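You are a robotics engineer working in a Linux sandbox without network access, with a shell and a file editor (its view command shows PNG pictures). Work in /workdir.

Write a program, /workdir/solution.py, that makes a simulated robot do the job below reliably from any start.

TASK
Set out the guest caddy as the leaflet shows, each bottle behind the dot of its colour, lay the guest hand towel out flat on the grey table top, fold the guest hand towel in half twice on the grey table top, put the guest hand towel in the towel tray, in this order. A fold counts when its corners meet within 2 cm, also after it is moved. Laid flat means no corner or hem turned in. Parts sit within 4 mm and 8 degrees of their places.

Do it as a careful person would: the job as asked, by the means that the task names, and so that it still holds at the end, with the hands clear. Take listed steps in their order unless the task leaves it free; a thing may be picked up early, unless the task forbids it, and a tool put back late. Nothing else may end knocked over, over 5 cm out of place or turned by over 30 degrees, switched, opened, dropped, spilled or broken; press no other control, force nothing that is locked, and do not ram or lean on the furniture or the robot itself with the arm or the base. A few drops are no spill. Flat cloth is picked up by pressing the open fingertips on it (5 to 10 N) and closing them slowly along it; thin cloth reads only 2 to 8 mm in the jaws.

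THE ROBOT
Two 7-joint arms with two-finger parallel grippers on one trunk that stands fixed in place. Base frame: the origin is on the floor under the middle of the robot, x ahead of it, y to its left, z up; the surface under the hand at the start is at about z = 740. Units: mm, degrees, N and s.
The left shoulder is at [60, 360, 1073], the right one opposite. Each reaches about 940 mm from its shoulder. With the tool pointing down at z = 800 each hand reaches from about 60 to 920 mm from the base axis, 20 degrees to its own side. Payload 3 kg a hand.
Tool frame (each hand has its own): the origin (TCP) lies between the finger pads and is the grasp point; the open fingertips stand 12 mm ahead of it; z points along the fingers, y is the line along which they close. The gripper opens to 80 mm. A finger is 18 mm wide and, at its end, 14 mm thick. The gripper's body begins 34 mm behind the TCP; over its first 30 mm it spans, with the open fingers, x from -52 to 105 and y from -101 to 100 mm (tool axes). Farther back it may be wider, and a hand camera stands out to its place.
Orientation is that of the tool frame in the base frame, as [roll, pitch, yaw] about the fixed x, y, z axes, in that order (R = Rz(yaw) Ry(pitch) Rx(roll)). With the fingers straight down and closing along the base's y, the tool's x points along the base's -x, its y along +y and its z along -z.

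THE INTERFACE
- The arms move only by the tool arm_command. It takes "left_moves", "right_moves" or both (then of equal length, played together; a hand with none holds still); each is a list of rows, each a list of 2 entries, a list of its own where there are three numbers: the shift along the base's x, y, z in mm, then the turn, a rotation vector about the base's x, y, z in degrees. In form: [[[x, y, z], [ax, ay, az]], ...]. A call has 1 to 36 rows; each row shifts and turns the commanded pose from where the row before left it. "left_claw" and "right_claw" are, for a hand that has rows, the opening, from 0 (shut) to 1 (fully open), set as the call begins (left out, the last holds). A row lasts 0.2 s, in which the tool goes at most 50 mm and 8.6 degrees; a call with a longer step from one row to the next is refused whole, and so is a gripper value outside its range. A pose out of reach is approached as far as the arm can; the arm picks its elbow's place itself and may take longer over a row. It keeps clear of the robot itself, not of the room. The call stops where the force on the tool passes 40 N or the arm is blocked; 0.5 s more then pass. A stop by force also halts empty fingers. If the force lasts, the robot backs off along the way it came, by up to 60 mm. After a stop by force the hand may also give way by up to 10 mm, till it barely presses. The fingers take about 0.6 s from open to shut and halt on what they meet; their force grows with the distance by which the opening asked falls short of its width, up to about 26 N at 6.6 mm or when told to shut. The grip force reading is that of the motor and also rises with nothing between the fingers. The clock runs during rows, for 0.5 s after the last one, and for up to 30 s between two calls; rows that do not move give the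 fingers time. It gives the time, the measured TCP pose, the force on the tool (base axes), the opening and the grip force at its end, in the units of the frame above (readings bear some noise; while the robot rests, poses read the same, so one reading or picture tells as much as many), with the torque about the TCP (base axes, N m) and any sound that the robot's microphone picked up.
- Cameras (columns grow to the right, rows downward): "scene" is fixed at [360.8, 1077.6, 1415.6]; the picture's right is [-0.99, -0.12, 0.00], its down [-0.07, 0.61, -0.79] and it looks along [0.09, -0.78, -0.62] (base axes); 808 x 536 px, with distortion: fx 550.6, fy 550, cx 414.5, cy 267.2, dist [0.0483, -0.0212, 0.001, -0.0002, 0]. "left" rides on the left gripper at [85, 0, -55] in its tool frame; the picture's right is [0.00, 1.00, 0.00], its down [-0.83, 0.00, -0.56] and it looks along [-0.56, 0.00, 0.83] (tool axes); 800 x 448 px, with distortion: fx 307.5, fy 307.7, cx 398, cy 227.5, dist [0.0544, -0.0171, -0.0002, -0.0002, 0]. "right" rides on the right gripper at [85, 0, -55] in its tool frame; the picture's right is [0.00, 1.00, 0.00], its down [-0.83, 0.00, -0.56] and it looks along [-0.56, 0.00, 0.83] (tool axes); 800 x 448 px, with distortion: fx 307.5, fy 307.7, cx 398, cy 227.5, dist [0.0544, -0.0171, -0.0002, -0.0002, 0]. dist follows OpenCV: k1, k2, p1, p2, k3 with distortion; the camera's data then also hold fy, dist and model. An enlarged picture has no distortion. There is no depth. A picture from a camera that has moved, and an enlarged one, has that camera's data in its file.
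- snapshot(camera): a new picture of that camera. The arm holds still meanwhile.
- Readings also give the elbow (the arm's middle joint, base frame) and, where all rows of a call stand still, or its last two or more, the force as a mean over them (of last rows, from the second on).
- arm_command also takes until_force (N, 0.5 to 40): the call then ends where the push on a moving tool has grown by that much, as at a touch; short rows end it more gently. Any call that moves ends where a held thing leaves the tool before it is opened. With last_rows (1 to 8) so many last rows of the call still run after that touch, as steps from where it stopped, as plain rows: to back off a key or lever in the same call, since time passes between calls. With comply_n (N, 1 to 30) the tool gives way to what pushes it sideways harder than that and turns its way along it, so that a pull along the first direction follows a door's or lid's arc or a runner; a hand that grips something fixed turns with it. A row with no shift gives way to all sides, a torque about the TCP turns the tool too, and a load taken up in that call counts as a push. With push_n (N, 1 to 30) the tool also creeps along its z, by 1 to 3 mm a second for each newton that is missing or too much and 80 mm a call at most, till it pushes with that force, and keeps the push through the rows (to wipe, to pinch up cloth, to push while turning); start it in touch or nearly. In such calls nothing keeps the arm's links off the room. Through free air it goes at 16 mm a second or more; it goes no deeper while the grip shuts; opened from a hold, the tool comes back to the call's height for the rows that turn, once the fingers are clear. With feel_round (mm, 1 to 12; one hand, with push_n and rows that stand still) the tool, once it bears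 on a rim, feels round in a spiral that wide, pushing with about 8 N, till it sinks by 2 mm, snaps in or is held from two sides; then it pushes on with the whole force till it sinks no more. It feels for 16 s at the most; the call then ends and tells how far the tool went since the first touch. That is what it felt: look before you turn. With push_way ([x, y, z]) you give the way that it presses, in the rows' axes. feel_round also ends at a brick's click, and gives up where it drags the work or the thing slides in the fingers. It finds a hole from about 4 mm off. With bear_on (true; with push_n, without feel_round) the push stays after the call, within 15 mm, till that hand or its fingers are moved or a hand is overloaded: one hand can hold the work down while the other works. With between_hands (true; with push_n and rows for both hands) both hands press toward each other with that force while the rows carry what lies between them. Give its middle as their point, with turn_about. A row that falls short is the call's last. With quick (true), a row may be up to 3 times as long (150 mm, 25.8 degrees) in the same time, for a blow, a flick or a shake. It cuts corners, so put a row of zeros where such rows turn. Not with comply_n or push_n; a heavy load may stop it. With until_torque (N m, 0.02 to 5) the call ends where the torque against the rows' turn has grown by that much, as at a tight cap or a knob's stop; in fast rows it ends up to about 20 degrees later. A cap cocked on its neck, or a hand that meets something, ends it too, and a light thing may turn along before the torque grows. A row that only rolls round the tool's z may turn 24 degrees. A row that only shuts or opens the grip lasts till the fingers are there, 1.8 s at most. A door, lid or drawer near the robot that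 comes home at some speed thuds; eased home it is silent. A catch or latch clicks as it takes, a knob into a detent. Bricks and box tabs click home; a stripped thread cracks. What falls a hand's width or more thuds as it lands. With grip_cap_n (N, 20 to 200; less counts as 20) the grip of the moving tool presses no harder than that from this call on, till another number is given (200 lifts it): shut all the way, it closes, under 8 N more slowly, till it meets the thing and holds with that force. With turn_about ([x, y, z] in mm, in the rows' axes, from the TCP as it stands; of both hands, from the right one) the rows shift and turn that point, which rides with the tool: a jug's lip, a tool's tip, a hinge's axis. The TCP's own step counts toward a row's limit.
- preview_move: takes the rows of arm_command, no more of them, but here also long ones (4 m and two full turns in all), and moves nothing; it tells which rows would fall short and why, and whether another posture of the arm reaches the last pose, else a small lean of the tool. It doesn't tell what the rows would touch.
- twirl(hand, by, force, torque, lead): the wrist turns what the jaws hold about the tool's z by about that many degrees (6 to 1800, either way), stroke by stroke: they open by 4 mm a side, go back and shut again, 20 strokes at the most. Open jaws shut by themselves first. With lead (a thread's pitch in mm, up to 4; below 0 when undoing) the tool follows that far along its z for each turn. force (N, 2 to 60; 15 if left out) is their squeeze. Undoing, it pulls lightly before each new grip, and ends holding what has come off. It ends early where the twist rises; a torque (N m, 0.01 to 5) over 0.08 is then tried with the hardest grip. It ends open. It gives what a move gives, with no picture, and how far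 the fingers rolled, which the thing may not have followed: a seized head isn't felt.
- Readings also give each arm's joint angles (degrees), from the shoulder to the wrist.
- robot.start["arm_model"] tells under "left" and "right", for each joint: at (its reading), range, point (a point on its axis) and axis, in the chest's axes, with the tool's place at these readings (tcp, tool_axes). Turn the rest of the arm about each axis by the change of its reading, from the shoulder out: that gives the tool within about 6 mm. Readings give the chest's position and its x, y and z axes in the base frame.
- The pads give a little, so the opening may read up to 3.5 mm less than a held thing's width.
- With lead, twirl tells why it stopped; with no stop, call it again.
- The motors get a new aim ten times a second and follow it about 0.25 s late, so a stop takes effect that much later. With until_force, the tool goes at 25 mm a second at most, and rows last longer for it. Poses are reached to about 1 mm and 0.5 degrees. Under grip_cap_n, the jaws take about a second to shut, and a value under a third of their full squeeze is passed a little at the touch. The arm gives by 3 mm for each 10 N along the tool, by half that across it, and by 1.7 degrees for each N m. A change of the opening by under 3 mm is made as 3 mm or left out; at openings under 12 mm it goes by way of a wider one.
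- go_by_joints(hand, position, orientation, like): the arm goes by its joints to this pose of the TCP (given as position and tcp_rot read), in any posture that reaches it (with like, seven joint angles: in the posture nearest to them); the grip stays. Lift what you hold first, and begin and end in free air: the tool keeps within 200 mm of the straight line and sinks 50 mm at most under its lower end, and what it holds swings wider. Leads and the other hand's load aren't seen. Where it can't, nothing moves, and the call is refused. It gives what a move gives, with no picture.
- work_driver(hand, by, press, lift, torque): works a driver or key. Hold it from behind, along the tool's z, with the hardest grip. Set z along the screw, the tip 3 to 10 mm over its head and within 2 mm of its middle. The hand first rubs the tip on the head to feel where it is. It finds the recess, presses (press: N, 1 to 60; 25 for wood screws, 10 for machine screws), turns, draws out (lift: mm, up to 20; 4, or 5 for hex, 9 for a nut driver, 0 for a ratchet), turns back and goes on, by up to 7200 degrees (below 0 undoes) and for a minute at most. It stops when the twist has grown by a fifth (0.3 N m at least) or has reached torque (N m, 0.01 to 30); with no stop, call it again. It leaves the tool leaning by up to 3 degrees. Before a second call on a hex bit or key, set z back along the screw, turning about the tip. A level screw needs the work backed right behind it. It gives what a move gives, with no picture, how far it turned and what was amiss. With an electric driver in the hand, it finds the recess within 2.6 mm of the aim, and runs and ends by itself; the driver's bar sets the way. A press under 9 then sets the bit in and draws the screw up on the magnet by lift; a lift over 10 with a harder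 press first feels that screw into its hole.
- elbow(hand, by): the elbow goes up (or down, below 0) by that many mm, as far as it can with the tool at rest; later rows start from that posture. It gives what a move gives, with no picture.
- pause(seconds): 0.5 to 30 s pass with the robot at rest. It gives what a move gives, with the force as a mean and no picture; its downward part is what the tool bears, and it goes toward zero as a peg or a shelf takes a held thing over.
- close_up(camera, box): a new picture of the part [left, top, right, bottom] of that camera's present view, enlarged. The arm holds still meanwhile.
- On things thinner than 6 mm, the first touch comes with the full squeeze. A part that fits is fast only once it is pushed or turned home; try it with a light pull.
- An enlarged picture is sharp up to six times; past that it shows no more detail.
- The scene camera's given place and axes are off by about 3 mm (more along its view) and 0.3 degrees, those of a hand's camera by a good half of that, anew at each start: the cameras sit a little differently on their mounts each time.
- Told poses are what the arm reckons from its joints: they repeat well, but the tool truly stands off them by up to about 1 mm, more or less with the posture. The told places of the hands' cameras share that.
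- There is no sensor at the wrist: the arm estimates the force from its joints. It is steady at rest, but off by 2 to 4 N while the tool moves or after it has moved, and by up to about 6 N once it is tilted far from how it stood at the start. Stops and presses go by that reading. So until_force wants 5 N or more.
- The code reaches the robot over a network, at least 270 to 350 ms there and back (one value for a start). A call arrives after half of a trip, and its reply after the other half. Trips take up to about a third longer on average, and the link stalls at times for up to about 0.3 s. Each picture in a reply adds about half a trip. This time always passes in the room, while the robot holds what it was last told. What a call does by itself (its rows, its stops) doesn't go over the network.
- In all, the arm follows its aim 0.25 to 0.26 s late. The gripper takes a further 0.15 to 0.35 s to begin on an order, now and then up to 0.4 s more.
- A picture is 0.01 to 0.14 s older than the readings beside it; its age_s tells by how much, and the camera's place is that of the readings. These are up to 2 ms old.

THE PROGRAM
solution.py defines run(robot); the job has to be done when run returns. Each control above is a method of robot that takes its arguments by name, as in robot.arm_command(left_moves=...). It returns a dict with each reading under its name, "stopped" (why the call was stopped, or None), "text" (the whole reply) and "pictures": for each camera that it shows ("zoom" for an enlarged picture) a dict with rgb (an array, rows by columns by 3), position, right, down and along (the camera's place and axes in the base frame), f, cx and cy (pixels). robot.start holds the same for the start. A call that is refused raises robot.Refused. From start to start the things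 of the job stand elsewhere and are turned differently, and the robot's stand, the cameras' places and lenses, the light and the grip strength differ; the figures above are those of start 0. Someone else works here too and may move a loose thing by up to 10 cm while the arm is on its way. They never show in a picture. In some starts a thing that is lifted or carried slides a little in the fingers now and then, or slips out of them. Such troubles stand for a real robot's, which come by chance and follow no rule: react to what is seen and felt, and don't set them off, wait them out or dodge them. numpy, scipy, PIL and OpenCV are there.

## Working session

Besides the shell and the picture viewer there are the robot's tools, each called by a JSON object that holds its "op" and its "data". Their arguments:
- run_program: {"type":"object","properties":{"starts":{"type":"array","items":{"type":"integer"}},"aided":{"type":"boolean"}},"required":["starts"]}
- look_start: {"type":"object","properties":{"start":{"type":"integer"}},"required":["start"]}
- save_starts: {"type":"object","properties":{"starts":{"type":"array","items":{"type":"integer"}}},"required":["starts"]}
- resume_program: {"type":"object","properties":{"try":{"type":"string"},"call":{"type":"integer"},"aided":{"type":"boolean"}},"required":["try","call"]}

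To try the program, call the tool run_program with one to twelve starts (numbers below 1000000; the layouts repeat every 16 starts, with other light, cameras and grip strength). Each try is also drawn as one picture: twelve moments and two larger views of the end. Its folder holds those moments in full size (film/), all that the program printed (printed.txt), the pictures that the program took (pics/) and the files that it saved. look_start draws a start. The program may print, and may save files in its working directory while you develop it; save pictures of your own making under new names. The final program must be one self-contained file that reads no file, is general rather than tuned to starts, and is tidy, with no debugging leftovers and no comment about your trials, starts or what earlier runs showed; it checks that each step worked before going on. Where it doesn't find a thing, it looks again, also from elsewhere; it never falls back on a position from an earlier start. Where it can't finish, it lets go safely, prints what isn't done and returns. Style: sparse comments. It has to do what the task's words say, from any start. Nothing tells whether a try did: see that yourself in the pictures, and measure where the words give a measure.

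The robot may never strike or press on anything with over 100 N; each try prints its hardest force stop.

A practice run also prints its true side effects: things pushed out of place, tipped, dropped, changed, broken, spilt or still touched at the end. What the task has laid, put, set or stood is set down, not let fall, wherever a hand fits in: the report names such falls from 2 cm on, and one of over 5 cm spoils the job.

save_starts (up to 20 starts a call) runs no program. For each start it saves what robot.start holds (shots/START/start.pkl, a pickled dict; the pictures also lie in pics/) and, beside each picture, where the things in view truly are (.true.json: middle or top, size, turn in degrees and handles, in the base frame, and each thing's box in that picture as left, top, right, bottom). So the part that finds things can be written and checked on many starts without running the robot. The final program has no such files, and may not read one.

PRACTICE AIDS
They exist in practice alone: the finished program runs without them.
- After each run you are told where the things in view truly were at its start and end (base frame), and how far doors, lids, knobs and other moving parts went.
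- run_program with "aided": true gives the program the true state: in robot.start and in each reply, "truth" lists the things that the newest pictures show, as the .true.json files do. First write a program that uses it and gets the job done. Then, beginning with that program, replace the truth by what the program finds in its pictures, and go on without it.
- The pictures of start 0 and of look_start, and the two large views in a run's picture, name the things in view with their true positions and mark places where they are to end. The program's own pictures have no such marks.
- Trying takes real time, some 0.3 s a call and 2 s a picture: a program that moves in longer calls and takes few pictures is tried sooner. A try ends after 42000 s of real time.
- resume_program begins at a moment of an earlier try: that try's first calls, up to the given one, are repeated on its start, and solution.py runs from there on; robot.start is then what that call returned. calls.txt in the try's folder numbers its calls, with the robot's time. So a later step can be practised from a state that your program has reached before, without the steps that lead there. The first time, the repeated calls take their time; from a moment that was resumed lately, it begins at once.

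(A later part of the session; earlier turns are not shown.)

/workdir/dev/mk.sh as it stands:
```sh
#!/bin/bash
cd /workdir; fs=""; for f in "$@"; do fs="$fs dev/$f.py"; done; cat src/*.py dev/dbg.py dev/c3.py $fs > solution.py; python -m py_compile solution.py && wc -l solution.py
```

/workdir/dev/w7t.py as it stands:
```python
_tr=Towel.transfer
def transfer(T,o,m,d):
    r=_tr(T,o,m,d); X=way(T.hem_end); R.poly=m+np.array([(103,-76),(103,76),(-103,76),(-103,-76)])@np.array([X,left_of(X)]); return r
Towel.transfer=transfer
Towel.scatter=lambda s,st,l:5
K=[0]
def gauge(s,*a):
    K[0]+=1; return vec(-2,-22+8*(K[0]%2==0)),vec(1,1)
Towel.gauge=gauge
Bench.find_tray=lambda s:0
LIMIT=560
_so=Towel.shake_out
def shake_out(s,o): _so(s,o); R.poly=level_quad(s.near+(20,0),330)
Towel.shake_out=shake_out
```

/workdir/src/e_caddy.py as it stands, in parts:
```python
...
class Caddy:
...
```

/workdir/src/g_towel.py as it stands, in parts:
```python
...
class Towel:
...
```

```bash
cd /workdir/dev; cat > w8t.py <<'E'
exec(open('/workdir/dev/w7t.py').read().replace('LIMIT=560',''))
Caddy.read_dots=lambda *a:0
Caddy.set_out=lambda *a:[]
Q=[0]
_dt=Towel.draw_taut
def draw_taut(s,h): Q[0]+=1; _dt(s,h); return 188 if Q[0]==2 else 125
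Towel.draw_taut=draw_taut
Z=[0]
def scatter(s,st,l): Z[0]+=1; return 30 if Z[0]==1 else 5
Towel.scatter=scatter
Y=[0]
_sq2=Towel.square_up
def sq2(s,o): Y[0]+=1; r=_sq2(s,o); return 50 if Y[0]==1 else r
Towel.square_up=sq2
E
timeout 400 python faketowel.py w0.py,w8.py,w8t.py 1 -v 2>&1 | grep -v "BAD\|gauge\|hems\|sight" | cut -c1-130 | tail -75
```

```text
81 0.0 pleat -> True  [11] [[578, 117, 754, 0, 0, 0]] 
85 0.0 shake_out -> None   
88 0.0 look a0.78 [326, 295, 326, 295] [[774, -134, 743], [774, 162, 743], [444, 162, 743], [444, -134, 743]] 1 750
97 0.0 pinch -> True  L1/1 d34 gap[11, 11] [([2.2, 0.0], 0), ([2.2, 0.0], 0)] pitch[0, 0] at[[458, 142], [458, -114]] 
   lay short
99 0.0 draw_taut 120.31 -> 188   
99 0.0 crosswise_site -> [444.  64.]   
106 0.0 look a1.01 [412, 300, 414, 300] [[835, -134, 743], [835, 162, 743], [424, 162, 743], [424, -134, 743]] 1 750
117 0.0 pinch -> True  L1/1 d34 gap[11, 11] [([2.2, 0.0], 0), ([2.2, 0.0], 0)] pitch[0, 0] at[[437, 142], [437, -115]] 
126 0.0 scatter -> 5   
126 0.0 ERR1 1 [-207, 0, 0] [-207, 0, 0] 5
129 0.0 look a0.48 [202, 290, 202, 290] [[624, -134, 743], [624, 162, 743], [417, 162, 743], [417, -134, 743]] 1 750
141 0.0 pinch -> True  L2/2 d56 gap[11, 11] [([9.6, 3.7], 0), ([6.9, 0.8], 0)] pitch[24, 6] at[[426, -112], [611, -110]] 
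154 0.0 look a0.23 [197, 143, 197, 143] [[624, 14, 743], [624, 162, 743], [417, 162, 743], [417, 14, 743]] 1 750
155 0.0 INSP table [3, 23] [[-207, 0, 3], [-207, -148, 3], [0, -148, 3]] 255 [197, 143, 197, 143] low [-9, 11] [4, -13]
164 0.0 pinch -> True  L4/1 d44 gap[11] [([17.9, 16.8], 0)] pitch[0] at[[596, 119]] 
169 0.0 look a0.23 [198, 143, 198, 143] [[624, 14, 743], [624, 162, 743], [417, 162, 743], [417, 14, 743]] 1 750
170 0.0 INSP table [3, 15] [[-207, 0, 3], [-207, -148, 3], [0, -148, 3]] 255 [198, 143, 198, 143] low [-9, 11] [4, -13]
170 0.0 ERR2 True 14.3 [[-207, 0, 3], [-207, -148, 3], [0, -148, 3]] 255 redone 1
172 0.0 look a0.26 [209, 151, 209, 151] [[624, 14, 743], [624, 162, 743], [417, 162, 743], [417, 14, 743]] 1 750
173 0.0 INSP table [3, 23] [[-207, 0, 3], [-207, -148, 3], [0, -148, 3]] 255 [209, 151, 209, 151] low [-2, 14] [4, -13]
182 0.0 pinch -> True  L4/1 d44 gap[11] [([16.9, 16.7], 0)] pitch[0] at[[603, 122]] 
186 0.0 shake_out -> None   
189 0.0 look a0.78 [326, 295, 326, 295] [[774, -134, 743], [774, 162, 743], [444, 162, 743], [444, -134, 743]] 1 750
198 0.0 pinch -> True  L1/1 d34 gap[11, 11] [([2.2, 0.0], 0), ([2.2, 0.0], 0)] pitch[0, 0] at[[458, 142], [458, -114]] 
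   lay short
200 0.0 draw_taut 120.31 -> 125   
207 0.0 look a0.97 [405, 294, 406, 296] [[835, -134, 743], [835, 162, 743], [424, 162, 743], [424, -134, 743]] 1 750
218 0.0 pinch -> True  L1/1 d34 gap[11, 11] [([2.2, 0.0], 0), ([2.2, 0.0], 0)] pitch[0, 0] at[[436, 142], [437, -115]] 
227 0.0 scatter -> 5   
227 0.0 ERR1 1 [-207, 0, 0] [-207, 0, 0] 5
230 0.0 look a0.48 [202, 291, 202, 290] [[624, -134, 743], [624, 162, 743], [417, 162, 743], [417, -134, 743]] 1 750
242 0.0 pinch -> True  L2/2 d56 gap[11, 11] [([9.6, 3.7], 0), ([6.9, 0.8], 0)] pitch[24, 6] at[[426, -112], [611, -110]] 
255 0.0 look a0.23 [198, 143, 198, 143] [[624, 14, 743], [624, 162, 743], [417, 162, 743], [417, 14, 743]] 1 750
256 0.0 INSP table [3, 15] [[-207, 0, 3], [-207, -148, 3], [0, -148, 3]] 255 [198, 143, 198, 143] low [-8, 11] [3, -13]
256 0.0 ERR2 True 14.3 [[-207, 0, 3], [-207, -148, 3], [0, -148, 3]] 255 redone 2
258 0.0 look a0.23 [198, 143, 198, 143] [[624, 14, 743], [624, 162, 743], [417, 162, 743], [417, 14, 743]] 1 750
260 0.0 look a0.23 [198, 143, 198, 143] [[624, 14, 743], [624, 162, 743], [417, 162, 743], [417, 14, 743]] 1 750
269 0.0 pinch -> True  L4/4 d66 gap[11] [([13.4, -0.1], 0)] pitch[0] at[[591, 105]] 
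274 0.0 transfer -> True   
276 0.0 look a0.23 [197, 146, 197, 147] [[790, 274, 743], [816, 423, 743], [613, 459, 743], [587, 310, 743]] 1 750
277 0.0 INSP tray [3, 23] [[-206, 0, 3], [-206, -152, 3], [0, -152, 3]] 256 [197, 146, 197, 147]
286 0.0 pinch -> True  L4/1 d44 gap[11] [([23.9, 22.8], 0)] pitch[0] at[[778, 385]] 
291 0.0 look a0.23 [197, 146, 197, 147] [[790, 274, 743], [816, 423, 743], [613, 459, 743], [587, 310, 743]] 1 750
292 0.0 INSP tray [3, 15] [[-206, 0, 3], [-206, -152, 3], [0, -152, 3]] 256 [197, 146, 197, 147]
292 0.0 TRAY True 14.3 [[-206, 0, 3], [-206, -152, 3], [0, -152, 3]] 256 redone 2
295 0.0 still_home green bottle . -> False [0.0]  
295 0.0 still_home yellow bottle . -> False [0.0]  
295 0.0 still_home pink bottle . -> False [0.0]  
295 0.0 still_home beaker . -> False [0.0]  
295 0.0 still_home toothbrush . -> False [0.0]  
295 0.0 still_home soap . -> False [0.0]  
297 0.0 still_home green bottle . -> False [0.0]  
297 0.0 still_home yellow bottle . -> False [0.0]  
297 0.0 still_home pink bottle . -> False [0.0]  
297 0.0 still_home beaker . -> False [0.0]  
297 0.0 still_home toothbrush . -> False [0.0]  
297 0.0 still_home soap . -> False [0.0]  
299 0.0 still_home green bottle . -> False [0.0]  
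299 0.0 still_home yellow bottle . -> False [0.0]  
299 0.0 still_home pink bottle . -> False [0.0]  
299 0.0 still_home beaker . -> False [0.0]  
299 0.0 still_home toothbrush . -> False [0.0]  
299 0.0 still_home soap . -> False [0.0]  
301 0.0 still_home green bottle . -> False [0.0]  
301 0.0 still_home yellow bottle . -> False [0.0]  
301 0.0 still_home pink bottle . -> False [0.0]  
301 0.0 still_home beaker . -> False [0.0]  
301 0.0 still_home toothbrush . -> False [0.0]  
301 0.0 still_home soap . -> False [0.0]  
301 0.0 look_over -> [green bottle yellow bottle pink bottle beaker] [0.0, 0.0, 0.0, 0.0, 0.0]  cpu3
301 0.0 set_out -> []   
301 0.0 DONE {'caddy': [], 'towel': []}
Done.
  t 1006
```

```bash
cd /workdir; dev/mk.sh w0 w8; cp -r src src_031
```

```text
2376 solution.py
```

{"op": "run_program", "data": {"starts": [128,130,131,132,133,135,136,138,139,141,142,143], "aided": true}}

```text
start 128: the program ran to its end; ended at 901 s after 437 calls; force stops 0; side effects: none; picture: runs/031_start128/film.png
truly, at the start (base frame, mm): guest shampoo bottle middle [392.0, -57.0, 786.0], turned -105.0 degrees; guest conditioner bottle middle [401.0, -124.0, 786.0], turned -81.0 degrees; guest lotion bottle middle [530.0, 3.0, 786.0], turned 49.0 degrees; guest beaker middle [419.0, -332.0, 783.0], turned 76.0 degrees; guest soap dish middle [416.0, -207.0, 748.0], turned -90.0 degrees; guest soap middle [389.0, 14.0, 751.0], turned -128.0 degrees; guest toothbrush middle [327.0, -206.0, 761.0], turned -6.0 degrees; guest hand towel middle [465.0, 258.0, 761.0], its own corners [[486.0, 194.0, 743.0], [562.0, 259.0, 743.0], [553.0, 345.0, 743.0], [307.0, 329.0, 744.0]], 29% lying open; grey table top top [638.0, 200.0, 740.0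], turned -90.0 degrees; towel tray top [496.0, 592.0, 746.0], turned -86.0 degrees; guest caddy middle [592.0, -160.0, 757.0], turned -90.0 degrees; toothbrush rest middle [330.0, -182.0, 749.0], turned -96.0 degrees; caddy leaflet middle [829.0, -127.0, 873.0], turned -99.0 degrees; towel tray middle [496.0, 592.0, 757.0], turned -86.0 degrees
truly, at the end (base frame, mm): guest shampoo bottle middle [629.0, -62.0, 794.0], turned -106.0 degrees; guest lotion bottle middle [629.0, -150.0, 794.0], turned 49.0 degrees; guest beaker middle [620.0, -207.0, 791.0], turned 75.0 degrees; guest toothbrush middle [630.0, -259.0, 832.0], turned -90.0 degrees; guest hand towel middle [504.0, 579.0, 758.0], its own corners [[600.0, 642.0, 769.0], [609.0, 631.0, 749.0], [606.0, 640.0, 752.0], [601.0, 655.0, 758.0]], 28% lying open; grey table top top [638.0, 200.0, 740.0], turned -90.0 degrees; towel tray top [496.0, 592.0, 746.0], turned -86.0 degrees; towel tray middle [496.0, 592.0, 757.0], turned -86.0 degrees
Done.

start 130: the program ran to its end; ended at 1010 s after 474 calls; force stops 0; side effects: none; picture: runs/031_start130/film.png
truly, at the start (base frame, mm): guest shampoo bottle middle [456.0, -272.0, 786.0], turned -75.0 degrees; guest conditioner bottle middle [504.0, -356.0, 786.0], turned -73.0 degrees; guest lotion bottle middle [627.0, -190.0, 786.0], turned 150.0 degrees; guest beaker middle [405.0, -535.0, 783.0], turned -145.0 degrees; guest soap dish middle [499.0, -126.0, 748.0], turned 168.0 degrees; guest soap middle [523.0, -475.0, 751.0], turned 98.0 degrees; guest toothbrush middle [399.0, -397.0, 761.0], turned 2.0 degrees; guest hand towel middle [534.0, -11.0, 763.0], its own corners [[572.0, -74.0, 743.0], [634.0, 3.0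, 743.0], [595.0, 107.0, 743.0], [361.0, 25.0, 748.0]], 31% lying open; grey table top top [688.0, 0.0, 740.0], turned -90.0 degrees; towel tray top [577.0, 376.0, 746.0], turned -85.0 degrees; toothbrush rest middle [400.0, -373.0, 749.0], turned -88.0 degrees; guest caddy middle [642.0, -360.0, 757.0], turned -90.0 degrees; towel tray middle [577.0, 376.0, 757.0], turned -85.0 degrees
truly, at the end (base frame, mm): guest shampoo bottle middle [677.0, -260.0, 794.0], turned -75.0 degrees; guest conditioner bottle middle [678.0, -306.0, 794.0], turned -73.0 degrees; guest lotion bottle middle [677.0, -349.0, 794.0], turned 151.0 degrees; guest beaker middle [672.0, -406.0, 791.0], turned -146.0 degrees; guest soap dish middle [605.0, -294.0, 756.0], turned 91.0 degrees; guest soap middle [605.0, -294.0, 764.0], turned 89.0 degrees; guest toothbrush middle [679.0, -458.0, 832.0], turned -87.0 degrees; guest hand towel middle [476.0, -3.0, 747.0], its own corners [[584.0, 130.0, 750.0], [557.0, -162.0, 749.0], [499.0, -134.0, 771.0], [526.0, 144.0, 760.0]], 50% lying open; grey table top top [688.0, 0.0, 740.0], turned -90.0 degrees
Stopped: time
Not done, towel: folding it and putting it in the tray

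start 131: the program ran to its end; ended at 893 s after 451 calls; force stops 0; side effects: none; picture: runs/031_start131/film.png
truly, at the start (base frame, mm): guest shampoo bottle middle [403.0, -168.0, 786.0], turned -92.0 degrees; guest conditioner bottle middle [491.0, -310.0, 786.0], turned -75.0 degrees; guest lotion bottle middle [489.0, -104.0, 786.0], turned 80.0 degrees; guest beaker middle [482.0, -374.0, 783.0], turned 179.0 degrees; guest soap dish middle [374.0, -439.0, 748.0], turned 0.0 degrees; guest soap middle [457.0, -239.0, 751.0], turned -39.0 degrees; guest toothbrush middle [331.0, -274.0, 761.0], turned -35.0 degrees; guest hand towel middle [467.0, 102.0, 761.0], its own corners [[466.0, 32.0, 743.0], [560.0, 66.0, 743.0], [583.0, 159.0, 743.0], [339.0, 221.0, 748.0]], 30% lying open; grey table top top [638.0, 100.0, 740.0], turned -90.0 degrees; towel tray top [488.0, 505.0, 746.0], turned -81.0 degrees; caddy leaflet middle [802.0, -173.0, 873.0], turned -92.0 degrees; guest caddy middle [592.0, -260.0, 757.0], turned -90.0 degrees; towel tray middle [488.0, 505.0, 757.0], turned -81.0 degrees; toothbrush rest middle [345.0, -255.0, 749.0], turned -125.0 degrees
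truly, at the end (base frame, mm): guest shampoo bottle middle [627.0, -162.0, 794.0], turned -91.0 degrees; guest conditioner bottle middle [627.0, -206.0, 794.0], turned -75.0 degrees; guest lotion bottle middle [628.0, -250.0, 794.0], turned 80.0 degrees; guest beaker middle [621.0, -307.0, 791.0], turned 180.0 degrees; guest soap dish middle [555.0, -195.0, 756.0], turned 90.0 degrees; guest soap middle [555.0, -195.0, 764.0], turned -90.0 degrees; guest toothbrush middle [632.0, -360.0, 832.0], turned -136.0 degrees; guest hand towel middle [474.0, 551.0, 760.0], its own corners [[523.0, 648.0, 748.0], [533.0, 661.0, 780.0], [524.0, 650.0, 757.0], [527.0, 650.0, 752.0]], 26% lying open; grey table top top [638.0, 100.0, 740.0], turned -90.0 degrees; towel tray middle [475.0, 535.0, 757.0], turned -77.0 degrees
Done.

start 132: the program ran to its end; ended at 967 s after 435 calls; force stops 0; side effects: none; picture: runs/031_start132/film.png
truly, at the start (base frame, mm): guest shampoo bottle middle [550.0, -338.0, 786.0], turned 27.0 degrees; guest conditioner bottle middle [585.0, -401.0, 786.0], turned -96.0 degrees; guest lotion bottle middle [581.0, -191.0, 786.0], turned -83.0 degrees; guest beaker middle [630.0, -569.0, 783.0], turned -133.0 degrees; guest soap dish middle [674.0, -109.0, 748.0], turned -72.0 degrees; guest soap middle [519.0, -410.0, 751.0], turned -126.0 degrees; guest toothbrush middle [468.0, -244.0, 761.0], turned 3.0 degrees; guest hand towel middle [595.0, -5.0, 767.0], its own corners [[601.0, -80.0, 743.0], [709.0, -117.0, 758.0], [673.0, -50.0, 778.0], [507.0, 121.0, 765.0]], 23% lying open; grey table top top [738.0, 0.0, 740.0], turned -90.0 degrees; towel tray top [681.0, 420.0, 746.0], turned -72.0 degrees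; toothbrush rest middle [468.0, -219.0, 749.0], turned -87.0 degrees; guest caddy middle [692.0, -360.0, 757.0], turned -90.0 degrees; towel tray middle [681.0, 420.0, 757.0], turned -72.0 degrees
truly, at the end (base frame, mm): guest shampoo bottle middle [730.0, -262.0, 794.0], turned 28.0 degrees; guest conditioner bottle middle [730.0, -306.0, 794.0], turned -96.0 degrees; guest lotion bottle middle [730.0, -350.0, 794.0], turned -78.0 degrees; guest beaker middle [722.0, -406.0, 791.0], turned -134.0 degrees; guest soap dish middle [657.0, -295.0, 756.0], turned -90.0 degrees; guest soap middle [656.0, -294.0, 764.0], turned -90.0 degrees; guest hand towel middle [605.0, 23.0, 744.0], its own corners [[507.0, -99.0, 749.0], [414.0, 179.0, 763.0], [815.0, 160.0, 743.0], [797.0, -137.0, 743.0]], 91% lying open; grey table top top [738.0, 0.0, 740.0], turned -90.0 degrees; towel tray top [681.0, 420.0, 746.0], turned -72.0 degrees
Stopped: time
Not done, towel: folding it and putting it in the tray

start 133: the program ran to its end; ended at 968 s after 439 calls; force stops 0; side effects: none; picture: runs/031_start133/film.png
truly, at the start (base frame, mm): guest shampoo bottle middle [492.0, -516.0, 786.0], turned -79.0 degrees; guest conditioner bottle middle [552.0, -568.0, 786.0], turned -55.0 degrees; guest lotion bottle middle [561.0, -480.0, 786.0], turned -120.0 degrees; guest beaker middle [618.0, -748.0, 783.0], turned 58.0 degrees; guest soap dish middle [461.0, -425.0, 748.0], turned -48.0 degrees; guest soap middle [629.0, -357.0, 751.0], turned -159.0 degrees; guest toothbrush middle [439.0, -574.0, 761.0], turned 0.0 degrees; guest hand towel middle [586.0, -165.0, 762.0], its own corners [[618.0, -229.0, 743.0], [684.0, -155.0, 743.0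], [655.0, -57.0, 743.0], [412.0, -122.0, 750.0]], 31% lying open; grey table top top [738.0, -200.0, 740.0], turned -90.0 degrees; towel tray top [592.0, 119.0, 746.0], turned -115.0 degrees; towel tray middle [592.0, 119.0, 757.0], turned -115.0 degrees; toothbrush rest middle [440.0, -550.0, 749.0], turned -90.0 degrees
truly, at the end (base frame, mm): guest shampoo bottle middle [728.0, -461.0, 794.0], turned -77.0 degrees; guest conditioner bottle middle [729.0, -505.0, 794.0], turned -52.0 degrees; guest lotion bottle middle [728.0, -550.0, 794.0], turned -120.0 degrees; guest beaker middle [722.0, -606.0, 791.0], turned 59.0 degrees; guest soap dish middle [656.0, -494.0, 756.0], turned -90.0 degrees; guest soap middle [657.0, -495.0, 764.0], turned 90.0 degrees; guest toothbrush middle [729.0, -665.0, 832.0], turned 91.0 degrees; guest hand towel middle [581.0, -155.0, 751.0], its own corners [[556.0, 3.0, 780.0], [669.0, 49.0, 750.0], [747.0, -302.0, 751.0], [465.0, -369.0, 746.0]], 74% lying open; grey table top top [738.0, -200.0, 740.0], turned -90.0 degrees; towel tray top [592.0, 119.0, 746.0], turned -115.0 degrees; toothbrush rest middle [440.0, -550.0, 749.0], turned -90.0 degrees
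Stopped: time
Not done, towel: folding it and putting it in the tray

start 135: the program ran to its end; ended at 1002 s after 466 calls; force stops 0; side effects: none; picture: runs/031_start135/film.png
truly, at the start (base frame, mm): guest shampoo bottle middle [517.0, -238.0, 786.0], turned -74.0 degrees; guest conditioner bottle middle [457.0, -206.0, 786.0], turned -107.0 degrees; guest lotion bottle middle [632.0, -84.0, 786.0], turned -81.0 degrees; guest beaker middle [518.0, -423.0, 783.0], turned -135.0 degrees; guest soap dish middle [443.0, -84.0, 748.0], turned -19.0 degrees; guest soap middle [459.0, -317.0, 751.0], turned -97.0 degrees; guest toothbrush middle [390.0, -254.0, 761.0], turned 3.0 degrees; guest hand towel middle [560.0, 168.0, 761.0], its own corners [[583.0, 101.0, 743.0], [658.0, 165.0, 743.0], [643.0, 267.0, 743.0], [400.0, 240.0, 750.0]], 31% lying open; grey table top top [688.0, 100.0, 740.0], turned -90.0 degrees; towel tray top [634.0, 421.0, 746.0], turned -79.0 degrees; toothbrush rest middle [390.0, -230.0, 749.0], turned -87.0 degrees; guest caddy middle [642.0, -260.0, 757.0], turned -90.0 degrees; towel tray middle [634.0, 421.0, 757.0], turned -79.0 degrees; caddy leaflet middle [878.0, -207.0, 873.0], turned -90.0 degrees
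truly, at the end (base frame, mm): guest shampoo bottle middle [677.0, -162.0, 794.0], turned -74.0 degrees; guest conditioner bottle middle [678.0, -207.0, 794.0], turned -106.0 degrees; guest lotion bottle middle [678.0, -249.0, 794.0], turned -69.0 degrees; guest beaker middle [672.0, -307.0, 791.0], turned -134.0 degrees; guest soap dish middle [605.0, -195.0, 756.0], turned -90.0 degrees; guest soap middle [602.0, -194.0, 764.0], turned -90.0 degrees; guest toothbrush middle [678.0, -358.0, 832.0], turned -85.0 degrees; guest hand towel middle [469.0, 175.0, 751.0], its own corners [[568.0, 229.0, 769.0], [575.0, 229.0, 743.0], [572.0, 240.0, 749.0], [570.0, 246.0, 755.0]], 28% lying open; grey table top top [688.0, 100.0, 740.0], turned -90.0 degrees; towel tray top [634.0, 421.0, 746.0], turned -79.0 degrees
Stopped: time
Not done, towel: folding it and putting it in the tray

start 136: the program ran to its end; ended at 1016 s after 497 calls; force stops 0; side effects: none; picture: runs/031_start136/film.png
truly, at the start (base frame, mm): guest shampoo bottle middle [458.0, -277.0, 786.0], turned -167.0 degrees; guest conditioner bottle middle [514.0, -324.0, 786.0], turned -109.0 degrees; guest lotion bottle middle [515.0, -235.0, 786.0], turned -18.0 degrees; guest beaker middle [502.0, -511.0, 783.0], turned -84.0 degrees; guest soap dish middle [501.0, -131.0, 748.0], turned 102.0 degrees; guest soap middle [501.0, -422.0, 751.0], turned -83.0 degrees; guest toothbrush middle [395.0, -379.0, 761.0], turned 1.0 degrees; guest hand towel middle [535.0, 144.0, 766.0], its own corners [[566.0, 83.0, 743.0], [632.0, 150.0, 743.0], [606.0, 247.0, 773.0], [369.0, 194.0, 744.0]], 28% lying open; grey table top top [688.0, 50.0, 740.0], turned -90.0 degrees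; towel tray top [646.0, 366.0, 746.0], turned -64.0 degrees; towel tray middle [646.0, 366.0, 757.0], turned -64.0 degrees; guest caddy middle [642.0, -310.0, 757.0], turned -90.0 degrees; toothbrush rest middle [396.0, -355.0, 749.0], turned -89.0 degrees; caddy leaflet middle [851.0, -210.0, 873.0], turned -88.0 degrees
truly, at the end (base frame, mm): guest shampoo bottle middle [676.0, -213.0, 794.0], turned -166.0 degrees; guest conditioner bottle middle [677.0, -256.0, 794.0], turned -108.0 degrees; guest lotion bottle middle [678.0, -300.0, 794.0], turned -17.0 degrees; guest beaker middle [671.0, -357.0, 791.0], turned -83.0 degrees; guest soap dish middle [598.0, -246.0, 759.0], turned 90.0 degrees; guest soap middle [602.0, -248.0, 767.0], turned -91.0 degrees; guest toothbrush middle [678.0, -409.0, 832.0], turned -84.0 degrees; guest hand towel middle [488.0, -19.0, 747.0], its own corners [[303.0, 135.0, 717.0], [580.0, 183.0, 748.0], [656.0, -150.0, 744.0], [486.0, -184.0, 743.0]], 74% lying open; grey table top top [688.0, 50.0, 740.0], turned -90.0 degrees
Stopped: time
Not done, towel: folding it and putting it in the tray

start 138: the program ran to its end; ended at 831 s after 377 calls; force stops 0; side effects: wj towel on the floor; picture: runs/031_start138/film.png
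truly, at the start (base frame, mm): guest shampoo bottle middle [525.0, -312.0, 786.0], turned -56.0 degrees; guest conditioner bottle middle [574.0, -410.0, 786.0], turned -112.0 degrees; guest lotion bottle middle [462.0, -221.0, 786.0], turned 67.0 degrees; guest beaker middle [473.0, -513.0, 783.0], turned -128.0 degrees; guest soap dish middle [558.0, -151.0, 748.0], turned 177.0 degrees; guest soap middle [648.0, -562.0, 751.0], turned -40.0 degrees; guest toothbrush middle [443.0, -365.0, 761.0], turned -14.0 degrees; guest hand towel middle [576.0, -14.0, 762.0], its own corners [[592.0, -81.0, 743.0], [677.0, -26.0, 743.0], [666.0, 76.0, 743.0], [423.0, 66.0, 747.0]], 29% lying open; grey table top top [738.0, 0.0, 740.0], turned -90.0 degrees; towel tray top [710.0, 375.0, 746.0], turned -68.0 degrees; toothbrush rest middle [450.0, -342.0, 749.0], turned -104.0 degrees; guest caddy middle [692.0, -360.0, 757.0], turned -90.0 degrees; towel tray middle [710.0, 375.0, 757.0], turned -68.0 degrees
truly, at the end (base frame, mm): guest shampoo bottle middle [728.0, -262.0, 794.0], turned -56.0 degrees; guest conditioner bottle middle [729.0, -306.0, 794.0], turned -111.0 degrees; guest lotion bottle middle [729.0, -350.0, 794.0], turned 67.0 degrees; guest beaker middle [721.0, -407.0, 791.0], turned -127.0 degrees; guest soap dish middle [656.0, -295.0, 756.0], turned 90.0 degrees; guest soap middle [655.0, -295.0, 764.0], turned -90.0 degrees; guest toothbrush middle [728.0, -460.0, 832.0], turned -87.0 degrees; guest hand towel middle [358.0, 260.0, 15.0], its own corners [[317.0, 501.0, 3.0], [240.0, 316.0, 20.0], [493.0, 60.0, 4.0], [303.0, 141.0, 10.0]], 40% lying open; grey table top top [738.0, 0.0, 740.0], turned -90.0 degrees; towel tray top [710.0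, 375.0, 746.0], turned -68.0 degrees
Stopped: the towel isn't found
Not done, towel: folding it and putting it in the tray

start 139: the program ran to its end; ended at 955 s after 464 calls; force stops 0; side effects: none; picture: runs/031_start139/film.png
truly, at the start (base frame, mm): guest shampoo bottle middle [463.0, -386.0, 786.0], turned -68.0 degrees; guest conditioner bottle middle [537.0, -498.0, 786.0], turned 90.0 degrees; guest lotion bottle middle [633.0, -244.0, 786.0], turned -102.0 degrees; guest beaker middle [435.0, -598.0, 783.0], turned -54.0 degrees; guest soap dish middle [478.0, -240.0, 748.0], turned -113.0 degrees; guest soap middle [613.0, -631.0, 751.0], turned 162.0 degrees; guest toothbrush middle [398.0, -417.0, 761.0], turned -5.0 degrees; guest hand towel middle [600.0, -21.0, 762.0], its own corners [[631.0, -81.0, 743.0], [697.0, -11.0, 743.0], [682.0, 72.0, 743.0], [441.0, 40.0, 752.0]], 29% lying open; grey table top top [688.0, -50.0, 740.0], turned -90.0 degrees; towel tray top [575.0, 300.0, 746.0], turned -113.0 degrees; toothbrush rest middle [401.0, -393.0, 749.0], turned -95.0 degrees; towel tray middle [575.0, 300.0, 757.0], turned -113.0 degrees; guest caddy middle [642.0, -410.0, 757.0], turned -90.0 degrees
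truly, at the end (base frame, mm): guest shampoo bottle middle [680.0, -311.0, 794.0], turned -67.0 degrees; guest conditioner bottle middle [681.0, -354.0, 794.0], turned 91.0 degrees; guest lotion bottle middle [682.0, -398.0, 794.0], turned -86.0 degrees; guest beaker middle [676.0, -455.0, 791.0], turned -53.0 degrees; guest soap dish middle [608.0, -345.0, 756.0], turned -89.0 degrees; guest soap middle [607.0, -344.0, 764.0], turned 91.0 degrees; guest toothbrush middle [686.0, -499.0, 832.0], turned -77.0 degrees; guest hand towel middle [484.0, 91.0, 752.0], its own corners [[557.0, 186.0, 757.0], [557.0, 186.0, 748.0], [562.0, 176.0, 743.0], [562.0, 173.0, 774.0]], 28% lying open; grey table top top [688.0, -50.0, 740.0], turned -90.0 degrees; towel tray top [575.0, 300.0, 746.0], turned -113.0 degrees; toothbrush rest middle [401.0, -393.0, 749.0], turned -95.0 degrees
Stopped: time
Not done, towel: folding it and putting it in the tray

start 141: the program ran to its end; ended at 976 s after 391 calls; force stops 0; side effects: none; picture: runs/031_start141/film.png
truly, at the start (base frame, mm): guest shampoo bottle middle [350.0, -200.0, 786.0], turned -107.0 degrees; guest conditioner bottle middle [384.0, -343.0, 786.0], turned 98.0 degrees; guest lotion bottle middle [425.0, -22.0, 786.0], turned -17.0 degrees; guest beaker middle [565.0, -435.0, 783.0], turned 168.0 degrees; guest soap dish middle [243.0, -96.0, 748.0], turned -101.0 degrees; guest soap middle [296.0, -397.0, 751.0], turned -89.0 degrees; guest toothbrush middle [235.0, -243.0, 761.0], turned 5.0 degrees; guest hand towel middle [417.0, 143.0, 761.0], its own corners [[420.0, 74.0, 743.0], [514.0, 120.0, 743.0], [526.0, 203.0, 743.0], [281.0, 246.0, 749.0]], 31% lying open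; grey table top top [538.0, 100.0, 740.0], turned -90.0 degrees; guest caddy middle [492.0, -260.0, 757.0], turned -90.0 degrees; towel tray middle [393.0, 395.0, 757.0], turned -75.0 degrees; caddy leaflet middle [745.0, -130.0, 873.0], turned -85.0 degrees; toothbrush rest middle [235.0, -219.0, 749.0], turned -85.0 degrees
truly, at the end (base frame, mm): guest shampoo bottle middle [528.0, -161.0, 794.0], turned -106.0 degrees; guest conditioner bottle middle [527.0, -205.0, 794.0], turned 68.0 degrees; guest lotion bottle middle [529.0, -249.0, 794.0], turned -16.0 degrees; guest beaker middle [521.0, -305.0, 791.0], turned 170.0 degrees; guest soap dish middle [456.0, -195.0, 756.0], turned -90.0 degrees; guest soap middle [459.0, -195.0, 764.0], turned 91.0 degrees; guest toothbrush middle [528.0, -358.0, 832.0], turned -88.0 degrees; guest hand towel middle [322.0, 126.0, 750.0], its own corners [[475.0, 70.0, 743.0], [318.0, -118.0, 751.0], [438.0, 273.0, 743.0], [223.0, 316.0, 753.0]], 51% lying open; grey table top top [538.0, 100.0, 740.0], turned -90.0 degrees; towel tray top [372.0, 387.0, 746.0], turned -78.0 degrees; towel tray middle [372.0, 387.0, 757.0], turned -78.0 degrees
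Stopped: time
Not done, towel: folding it and putting it in the tray

start 142: the program ran to its end; ended at 984 s after 469 calls; force stops 0; side effects: none; picture: runs/031_start142/film.png
truly, at the start (base frame, mm): guest shampoo bottle middle [348.0, -100.0, 786.0], turned -17.0 degrees; guest conditioner bottle middle [383.0, -300.0, 786.0], turned -146.0 degrees; guest lotion bottle middle [438.0, -33.0, 786.0], turned 175.0 degrees; guest beaker middle [305.0, -399.0, 783.0], turned -75.0 degrees; guest soap dish middle [352.0, -14.0, 748.0], turned -147.0 degrees; guest soap middle [342.0, -167.0, 751.0], turned 94.0 degrees; guest toothbrush middle [287.0, -214.0, 761.0], turned 0.0 degrees; guest hand towel middle [445.0, 213.0, 761.0], its own corners [[448.0, 145.0, 743.0], [541.0, 188.0, 743.0], [555.0, 268.0, 743.0], [309.0, 320.0, 748.0]], 30% lying open; grey table top top [588.0, 150.0, 740.0], turned -90.0 degrees; towel tray top [449.0, 557.0, 746.0], turned -61.0 degrees; guest caddy middle [542.0, -210.0, 757.0], turned -90.0 degrees; caddy leaflet middle [765.0, -162.0, 873.0], turned -89.0 degrees; toothbrush rest middle [288.0, -190.0, 749.0], turned -90.0 degrees; towel tray middle [449.0, 557.0, 757.0], turned -61.0 degrees
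truly, at the end (base frame, mm): guest shampoo bottle middle [577.0, -111.0, 794.0], turned -16.0 degrees; guest conditioner bottle middle [578.0, -155.0, 794.0], turned -174.0 degrees; guest lotion bottle middle [580.0, -199.0, 794.0], turned 176.0 degrees; guest beaker middle [575.0, -256.0, 791.0], turned -89.0 degrees; guest soap dish middle [506.0, -145.0, 756.0], turned 91.0 degrees; guest soap middle [506.0, -144.0, 764.0], turned -89.0 degrees; guest toothbrush middle [577.0, -302.0, 832.0], turned -14.0 degrees; guest hand towel middle [478.0, 214.0, 746.0], its own corners [[418.0, 32.0, 752.0], [579.0, 25.0, 743.0], [658.0, 386.0, 743.0], [374.0, 433.0, 770.0]], 82% lying open; grey table top top [588.0, 150.0, 740.0], turned -90.0 degrees; towel tray top [430.0, 587.0, 746.0], turned -63.0 degrees; towel tray middle [430.0, 587.0, 757.0], turned -63.0 degrees
Stopped: time
Not done, towel: folding it and putting it in the tray

start 143: the program ran to its end; ended at 1301 s after 638 calls; force stops 0; side effects: none; picture: runs/031_start143/film.png
truly, at the start (base frame, mm): guest shampoo bottle middle [452.0, -221.0, 786.0], turned -100.0 degrees; guest conditioner bottle middle [542.0, -414.0, 786.0], turned 167.0 degrees; guest lotion bottle middle [504.0, -252.0, 786.0], turned -80.0 degrees; guest beaker middle [584.0, -557.0, 783.0], turned -105.0 degrees; guest soap dish middle [418.0, -100.0, 748.0], turned -96.0 degrees; guest soap middle [491.0, -342.0, 751.0], turned 104.0 degrees; guest toothbrush middle [386.0, -341.0, 761.0], turned -22.0 degrees; guest hand towel middle [552.0, 33.0, 762.0], its own corners [[577.0, -32.0, 743.0], [651.0, 31.0, 743.0], [640.0, 127.0, 743.0], [397.0, 107.0, 745.0]], 28% lying open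; grey table top top [688.0, 50.0, 740.0], turned -90.0 degrees; towel tray top [603.0, 386.0, 746.0], turned -61.0 degrees; towel tray middle [603.0, 386.0, 757.0], turned -61.0 degrees; toothbrush rest middle [396.0, -319.0, 749.0], turned -112.0 degrees; guest caddy middle [642.0, -310.0, 757.0], turned -90.0 degrees
truly, at the end (base frame, mm): guest shampoo bottle middle [672.0, -212.0, 794.0], turned 2.0 degrees; guest conditioner bottle middle [673.0, -255.0, 794.0], turned 167.0 degrees; guest lotion bottle middle [675.0, -298.0, 794.0], turned -78.0 degrees; guest beaker middle [668.0, -357.0, 791.0], turned -103.0 degrees; guest soap dish middle [601.0, -246.0, 756.0], turned -89.0 degrees; guest soap middle [599.0, -248.0, 764.0], turned 93.0 degrees; guest toothbrush middle [678.0, -408.0, 832.0], turned -83.0 degrees; guest hand towel middle [544.0, 153.0, 762.0], its own corners [[584.0, 116.0, 743.0], [645.0, 188.0, 743.0], [627.0, 222.0, 744.0], [373.0, 181.0, 748.0]], 25% lying open; grey table top top [688.0, 50.0, 740.0], turned -90.0 degrees; towel tray top [603.0, 386.0, 746.0], turned -61.0 degrees
Stopped: time
Not done, towel: folding it and putting it in the tray
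```

```bash
cd /workdir; python dev/lays.py 031; grep -H "set_out" runs/031_start*/log.txt | cut -c1-100; grep -hE "ERR1|INSP|ERR2|TRAY" runs/031_start*/log.txt | sed 's/, /,/g' | cut -c1-150
```

```text
128 drag [S4.7,4.7 129>.99] F1+ c3.1 F2+ TR+ DONE
130 [S4.8,5.2 124>.99] F1+ c6.0 c4.8 c5.2 F2- shake [S3.6,4.4 110>.58] [S4.8,4.8 128>1.0] F1- CRASH
131 [S4.3,4.7 127>1.0] F1+ c5.0 c4.7 F2+ c4.7 c4.3 TR+ DONE
132 drag miss11 [s4.8,7.8 110>.32] [S4.2,3.1 145>.85] [s6.2,4.2 187>.90] [S3.4,4.8 124>.99] F1- P6.2,5.6 [S 126>.99] F1- P6.2,5.3 [S 125>1.0] F1- P2.5,4.8 CRASH
133 drag [S3.1,3.6 115>.75] [S4.8,4.8 128>1.0] F1+ P5.0,5.0 PUT [S 125>.53] drag drag CRASH
135 [S4.6,5.0 125>.99] F1- P5.6,5.0 [S 125>.92] [S4.3,4.6 129>1.0] F1- P8.2,5.0 P6.3,5.0 [s5.0,6.6 134>.29] [s4.6,5.9 135>.60] [S5.0,4.6 129>1.0] F1+ CRASH
136 drag [S4.6,4.3 127>.96] F1- P4.6,3.1 [S 127>.94] [S3.4,4.0 118>.68] CRASH
138 [S4.5,5.1 121>.97] F1- P4.5,4.2 [S 127>.99] F1- P7.5,5.4 P6.6,15.0 shake [S5.4,4.5 118>.49] CRASH
139 [S4.8,4.8 128>.99] F1- P4.6,3.9 [S 126>.98] [S4.8,4.5 129>1.0] F1+ miss22 c3.7 F2+ CRASH
141 [S5.0,4.3 187>.61] [S4.3,3.6 123>.79] [S2.9,4.3 135>1.0] F1- P5.0,6.8 P7.2,6.5 shake CRASH
142 [S3.7,5.1 131>1.0] F1+ c6.5 c6.1 c4.8 F2- shake CRASH
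143 drag CRASH
runs/031_start128/log.txt:273 530.1 set_out -> [] [0.73, 0.65, 0.37, 0.65, 0.77]  cpu104
runs/031_start130/log.txt:265 489.4 set_out -> [] [0.73, 0.73, 0.73, 0.73, 0.78]  cpu55
runs/031_start131/log.txt:278 531.5 set_out -> [] [0.81, 0.67, 0.65, 0.67, 0.85]  cpu98
runs/031_start132/log.txt:153 280.9 set_out -> [soap dish soap] [0.73, 0.65, 0.61, 0.65, 0.8]  cpu25
runs/031_start132/log.txt:215 403.6 set_out -> [] [0.64, 0.59, 0.84, 0.65, 0.65]  cpu3
runs/031_start133/log.txt:224 440.2 set_out -> [yellow bottle] [0.68, 0.6, 0.6, 0.6, 0.75]  cpu65
runs/031_start133/log.txt:277 567.0 set_out -> [] [0.59, 0.78, 0.59, 0.5, 0.69]  cpu23
runs/031_start135/log.txt:217 371.4 set_out -> [] [0.79, 0.62, 0.59, 0.59, 0.73]  cpu27
runs/031_start136/log.txt:378 681.0 set_out -> [] [0.72, 0.71, 0.71, 0.68, 0.84]  cpu38
runs/031_start138/log.txt:189 340.8 set_out -> [] [0.76, 0.72, 0.74, 0.74, 0.74]  cpu23
runs/031_start139/log.txt:242 419.8 set_out -> [] [0.7, 0.69, 0.7, 0.7, 0.73]  cpu24
runs/031_start141/log.txt:231 520.2 set_out -> [] [0.8, 0.74, 0.74, 0.74, 0.76]  cpu128
runs/031_start142/log.txt:306 589.4 set_out -> [] [0.79, 0.69, 0.69, 0.25, 0.71]  cpu93
runs/031_start143/log.txt:293 681.4 set_out -> [green bottle] [0.74, 0.63, 0.63, 0.63, 0.75]  cpu218
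runs/031_start143/log.txt:637 1288.3 set_out -> [] [0.58, 0.57, 0.36, 0.49, 0.64]  cpu33
336 683.5 ERR1 1 [-1,13,10] [10,15,13] 17.7
390 806.0 INSP table [27,13] [[1,12,6],[-3,28,12],[-26,15,28]] 30 [206,158,206,147] low [0,23] [1,5]
406 832.6 INSP table [4,17] [[-2,13,6],[-9,27,13],[-4,12,28]] 28 [205,161,207,149] low [6,77] [7,-47]
406 832.6 ERR2 True 16.7 [[-2,13,6],[-9,27,13],[-4,12,28]] 28 redone 0
431 882.2 INSP tray [8,15] [[-2,9,12],[-6,24,18],[-8,12,29]] 25 [209,160,209,152]
431 882.2 TRAY True 15.7 [[-2,9,12],[-6,24,18],[-8,12,29]] 25 redone 0
308 592.1 ERR1 1 [1,8,3] [0,15,6] 17.0
341 663.1 INSP table [6,22] [[1,9,7],[-4,14,21],[-5,-4,30]] 18 [206,159,205,145] low [-3,10] [3,5]
360 714.0 INSP table [0,22] [[-2,9,7],[-8,13,19],[7,-5,19]] 23 [206,159,208,146] low [3,72] [17,-54]
376 749.0 INSP table [-3,26] [[-4,8,8],[-12,9,19],[13,-5,19]] 29 [206,160,207,147] low [21,131] [47,-106]
390 781.3 ERR2 False None [[-5,3,7],[-16,7,20],[12,2,19]] 28 redone 0
471 992.5 ERR1 0 [-58,14,10] [-58,28,22] 67.0
325 643.6 ERR1 1 [-3,4,7] [4,10,13] 16.0
357 714.6 INSP table [4,21] [[-4,5,8],[-6,14,13],[-5,-6,29]] 20 [208,158,205,147] low [-3,10] [2,4]
373 742.6 INSP table [1,25] [[-6,4,8],[-11,11,13],[7,-9,24]] 27 [209,160,211,148] low [3,76] [19,-57]
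389 772.2 INSP table [3,13] [[-7,4,7],[-12,9,11],[10,7,19]] 22 [211,150,219,146] low [17,108] [39,-83]
389 772.2 ERR2 True 12.5 [[-7,4,7],[-12,9,11],[10,7,19]] 22 redone 0
414 823.5 INSP tray [-5,21] [[4,3,15],[-2,10,19],[16,-13,21]] 28 [213,156,207,152]
430 851.7 INSP tray [1,21] [[3,4,15],[-2,8,19],[17,-9,27]] 25 [213,152,215,154]
446 880.5 INSP tray [3,1] [[4,1,12],[1,2,17],[13,11,40]] 16 [214,141,217,152]
446 880.5 TRAY True 2.6 [[4,1,12],[1,2,17],[13,11,40]] 16 redone 0
327 699.4 ERR1 0 [-1,15,12] [21,21,4] 27.0
371 802.0 ERR1 0 [3,12,8] [22,20,5] 34.1
415 904.1 ERR1 0 [-14,11,12] [25,45,1] inf
345 737.0 ERR1 1 [-13,7,6] [3,11,4] 16.3
262 484.7 ERR1 0 [-43,16,32] [-59,24,16] 49.7
327 652.9 ERR1 0 [-6,9,4] [28,35,2] 39.0
436 933.7 ERR1 1 [-4,10,5] [6,15,6] 15.6
436 831.2 ERR1 0 [1,9,9] [17,20,15] 23.6
232 445.0 ERR1 0 [-2,16,8] [22,24,1] 28.5
276 548.0 ERR1 0 [-6,15,4] [12,23,0] 24.8
285 526.9 ERR1 0 [1,12,8] [23,19,11] 25.6
349 691.2 ERR1 1 [-2,10,5] [10,15,9] 14.1
443 907.8 INSP table [8,24] [[-2,10,8],[2,16,15],[-9,-6,36]] 25 [206,159,204,147] low [0,15] [2,4]
459 945.2 INSP table [5,19] [[-5,10,8],[-5,10,17],[0,-3,34]] 14 [208,159,211,146] low [7,67] [10,-48]
459 945.2 ERR2 True 18.7 [[-5,10,8],[-5,10,17],[0,-3,34]] 14 redone 1
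321 774.0 ERR1 0 [-2,8,5] [18,17,5] 25.5
357 710.4 ERR1 1 [-1,8,9] [9,12,5] 12.6
389 784.0 INSP table [7,21] [[-2,10,8],[-4,19,16],[-6,-1,30]] 20 [208,161,205,147] low [-3,15] [3,4]
405 812.0 INSP table [2,23] [[-5,8,8],[-10,15,16],[5,-6,24]] 26 [209,160,210,149] low [4,74] [16,-54]
421 840.7 INSP table [-3,28] [[-8,7,8],[-15,12,16],[11,-2,24]] 30 [208,161,211,149] low [26,135] [48,-107]
435 873.3 ERR2 False None [[-9,5,6],[-18,7,21],[4,9,20]] 22 redone 0
```

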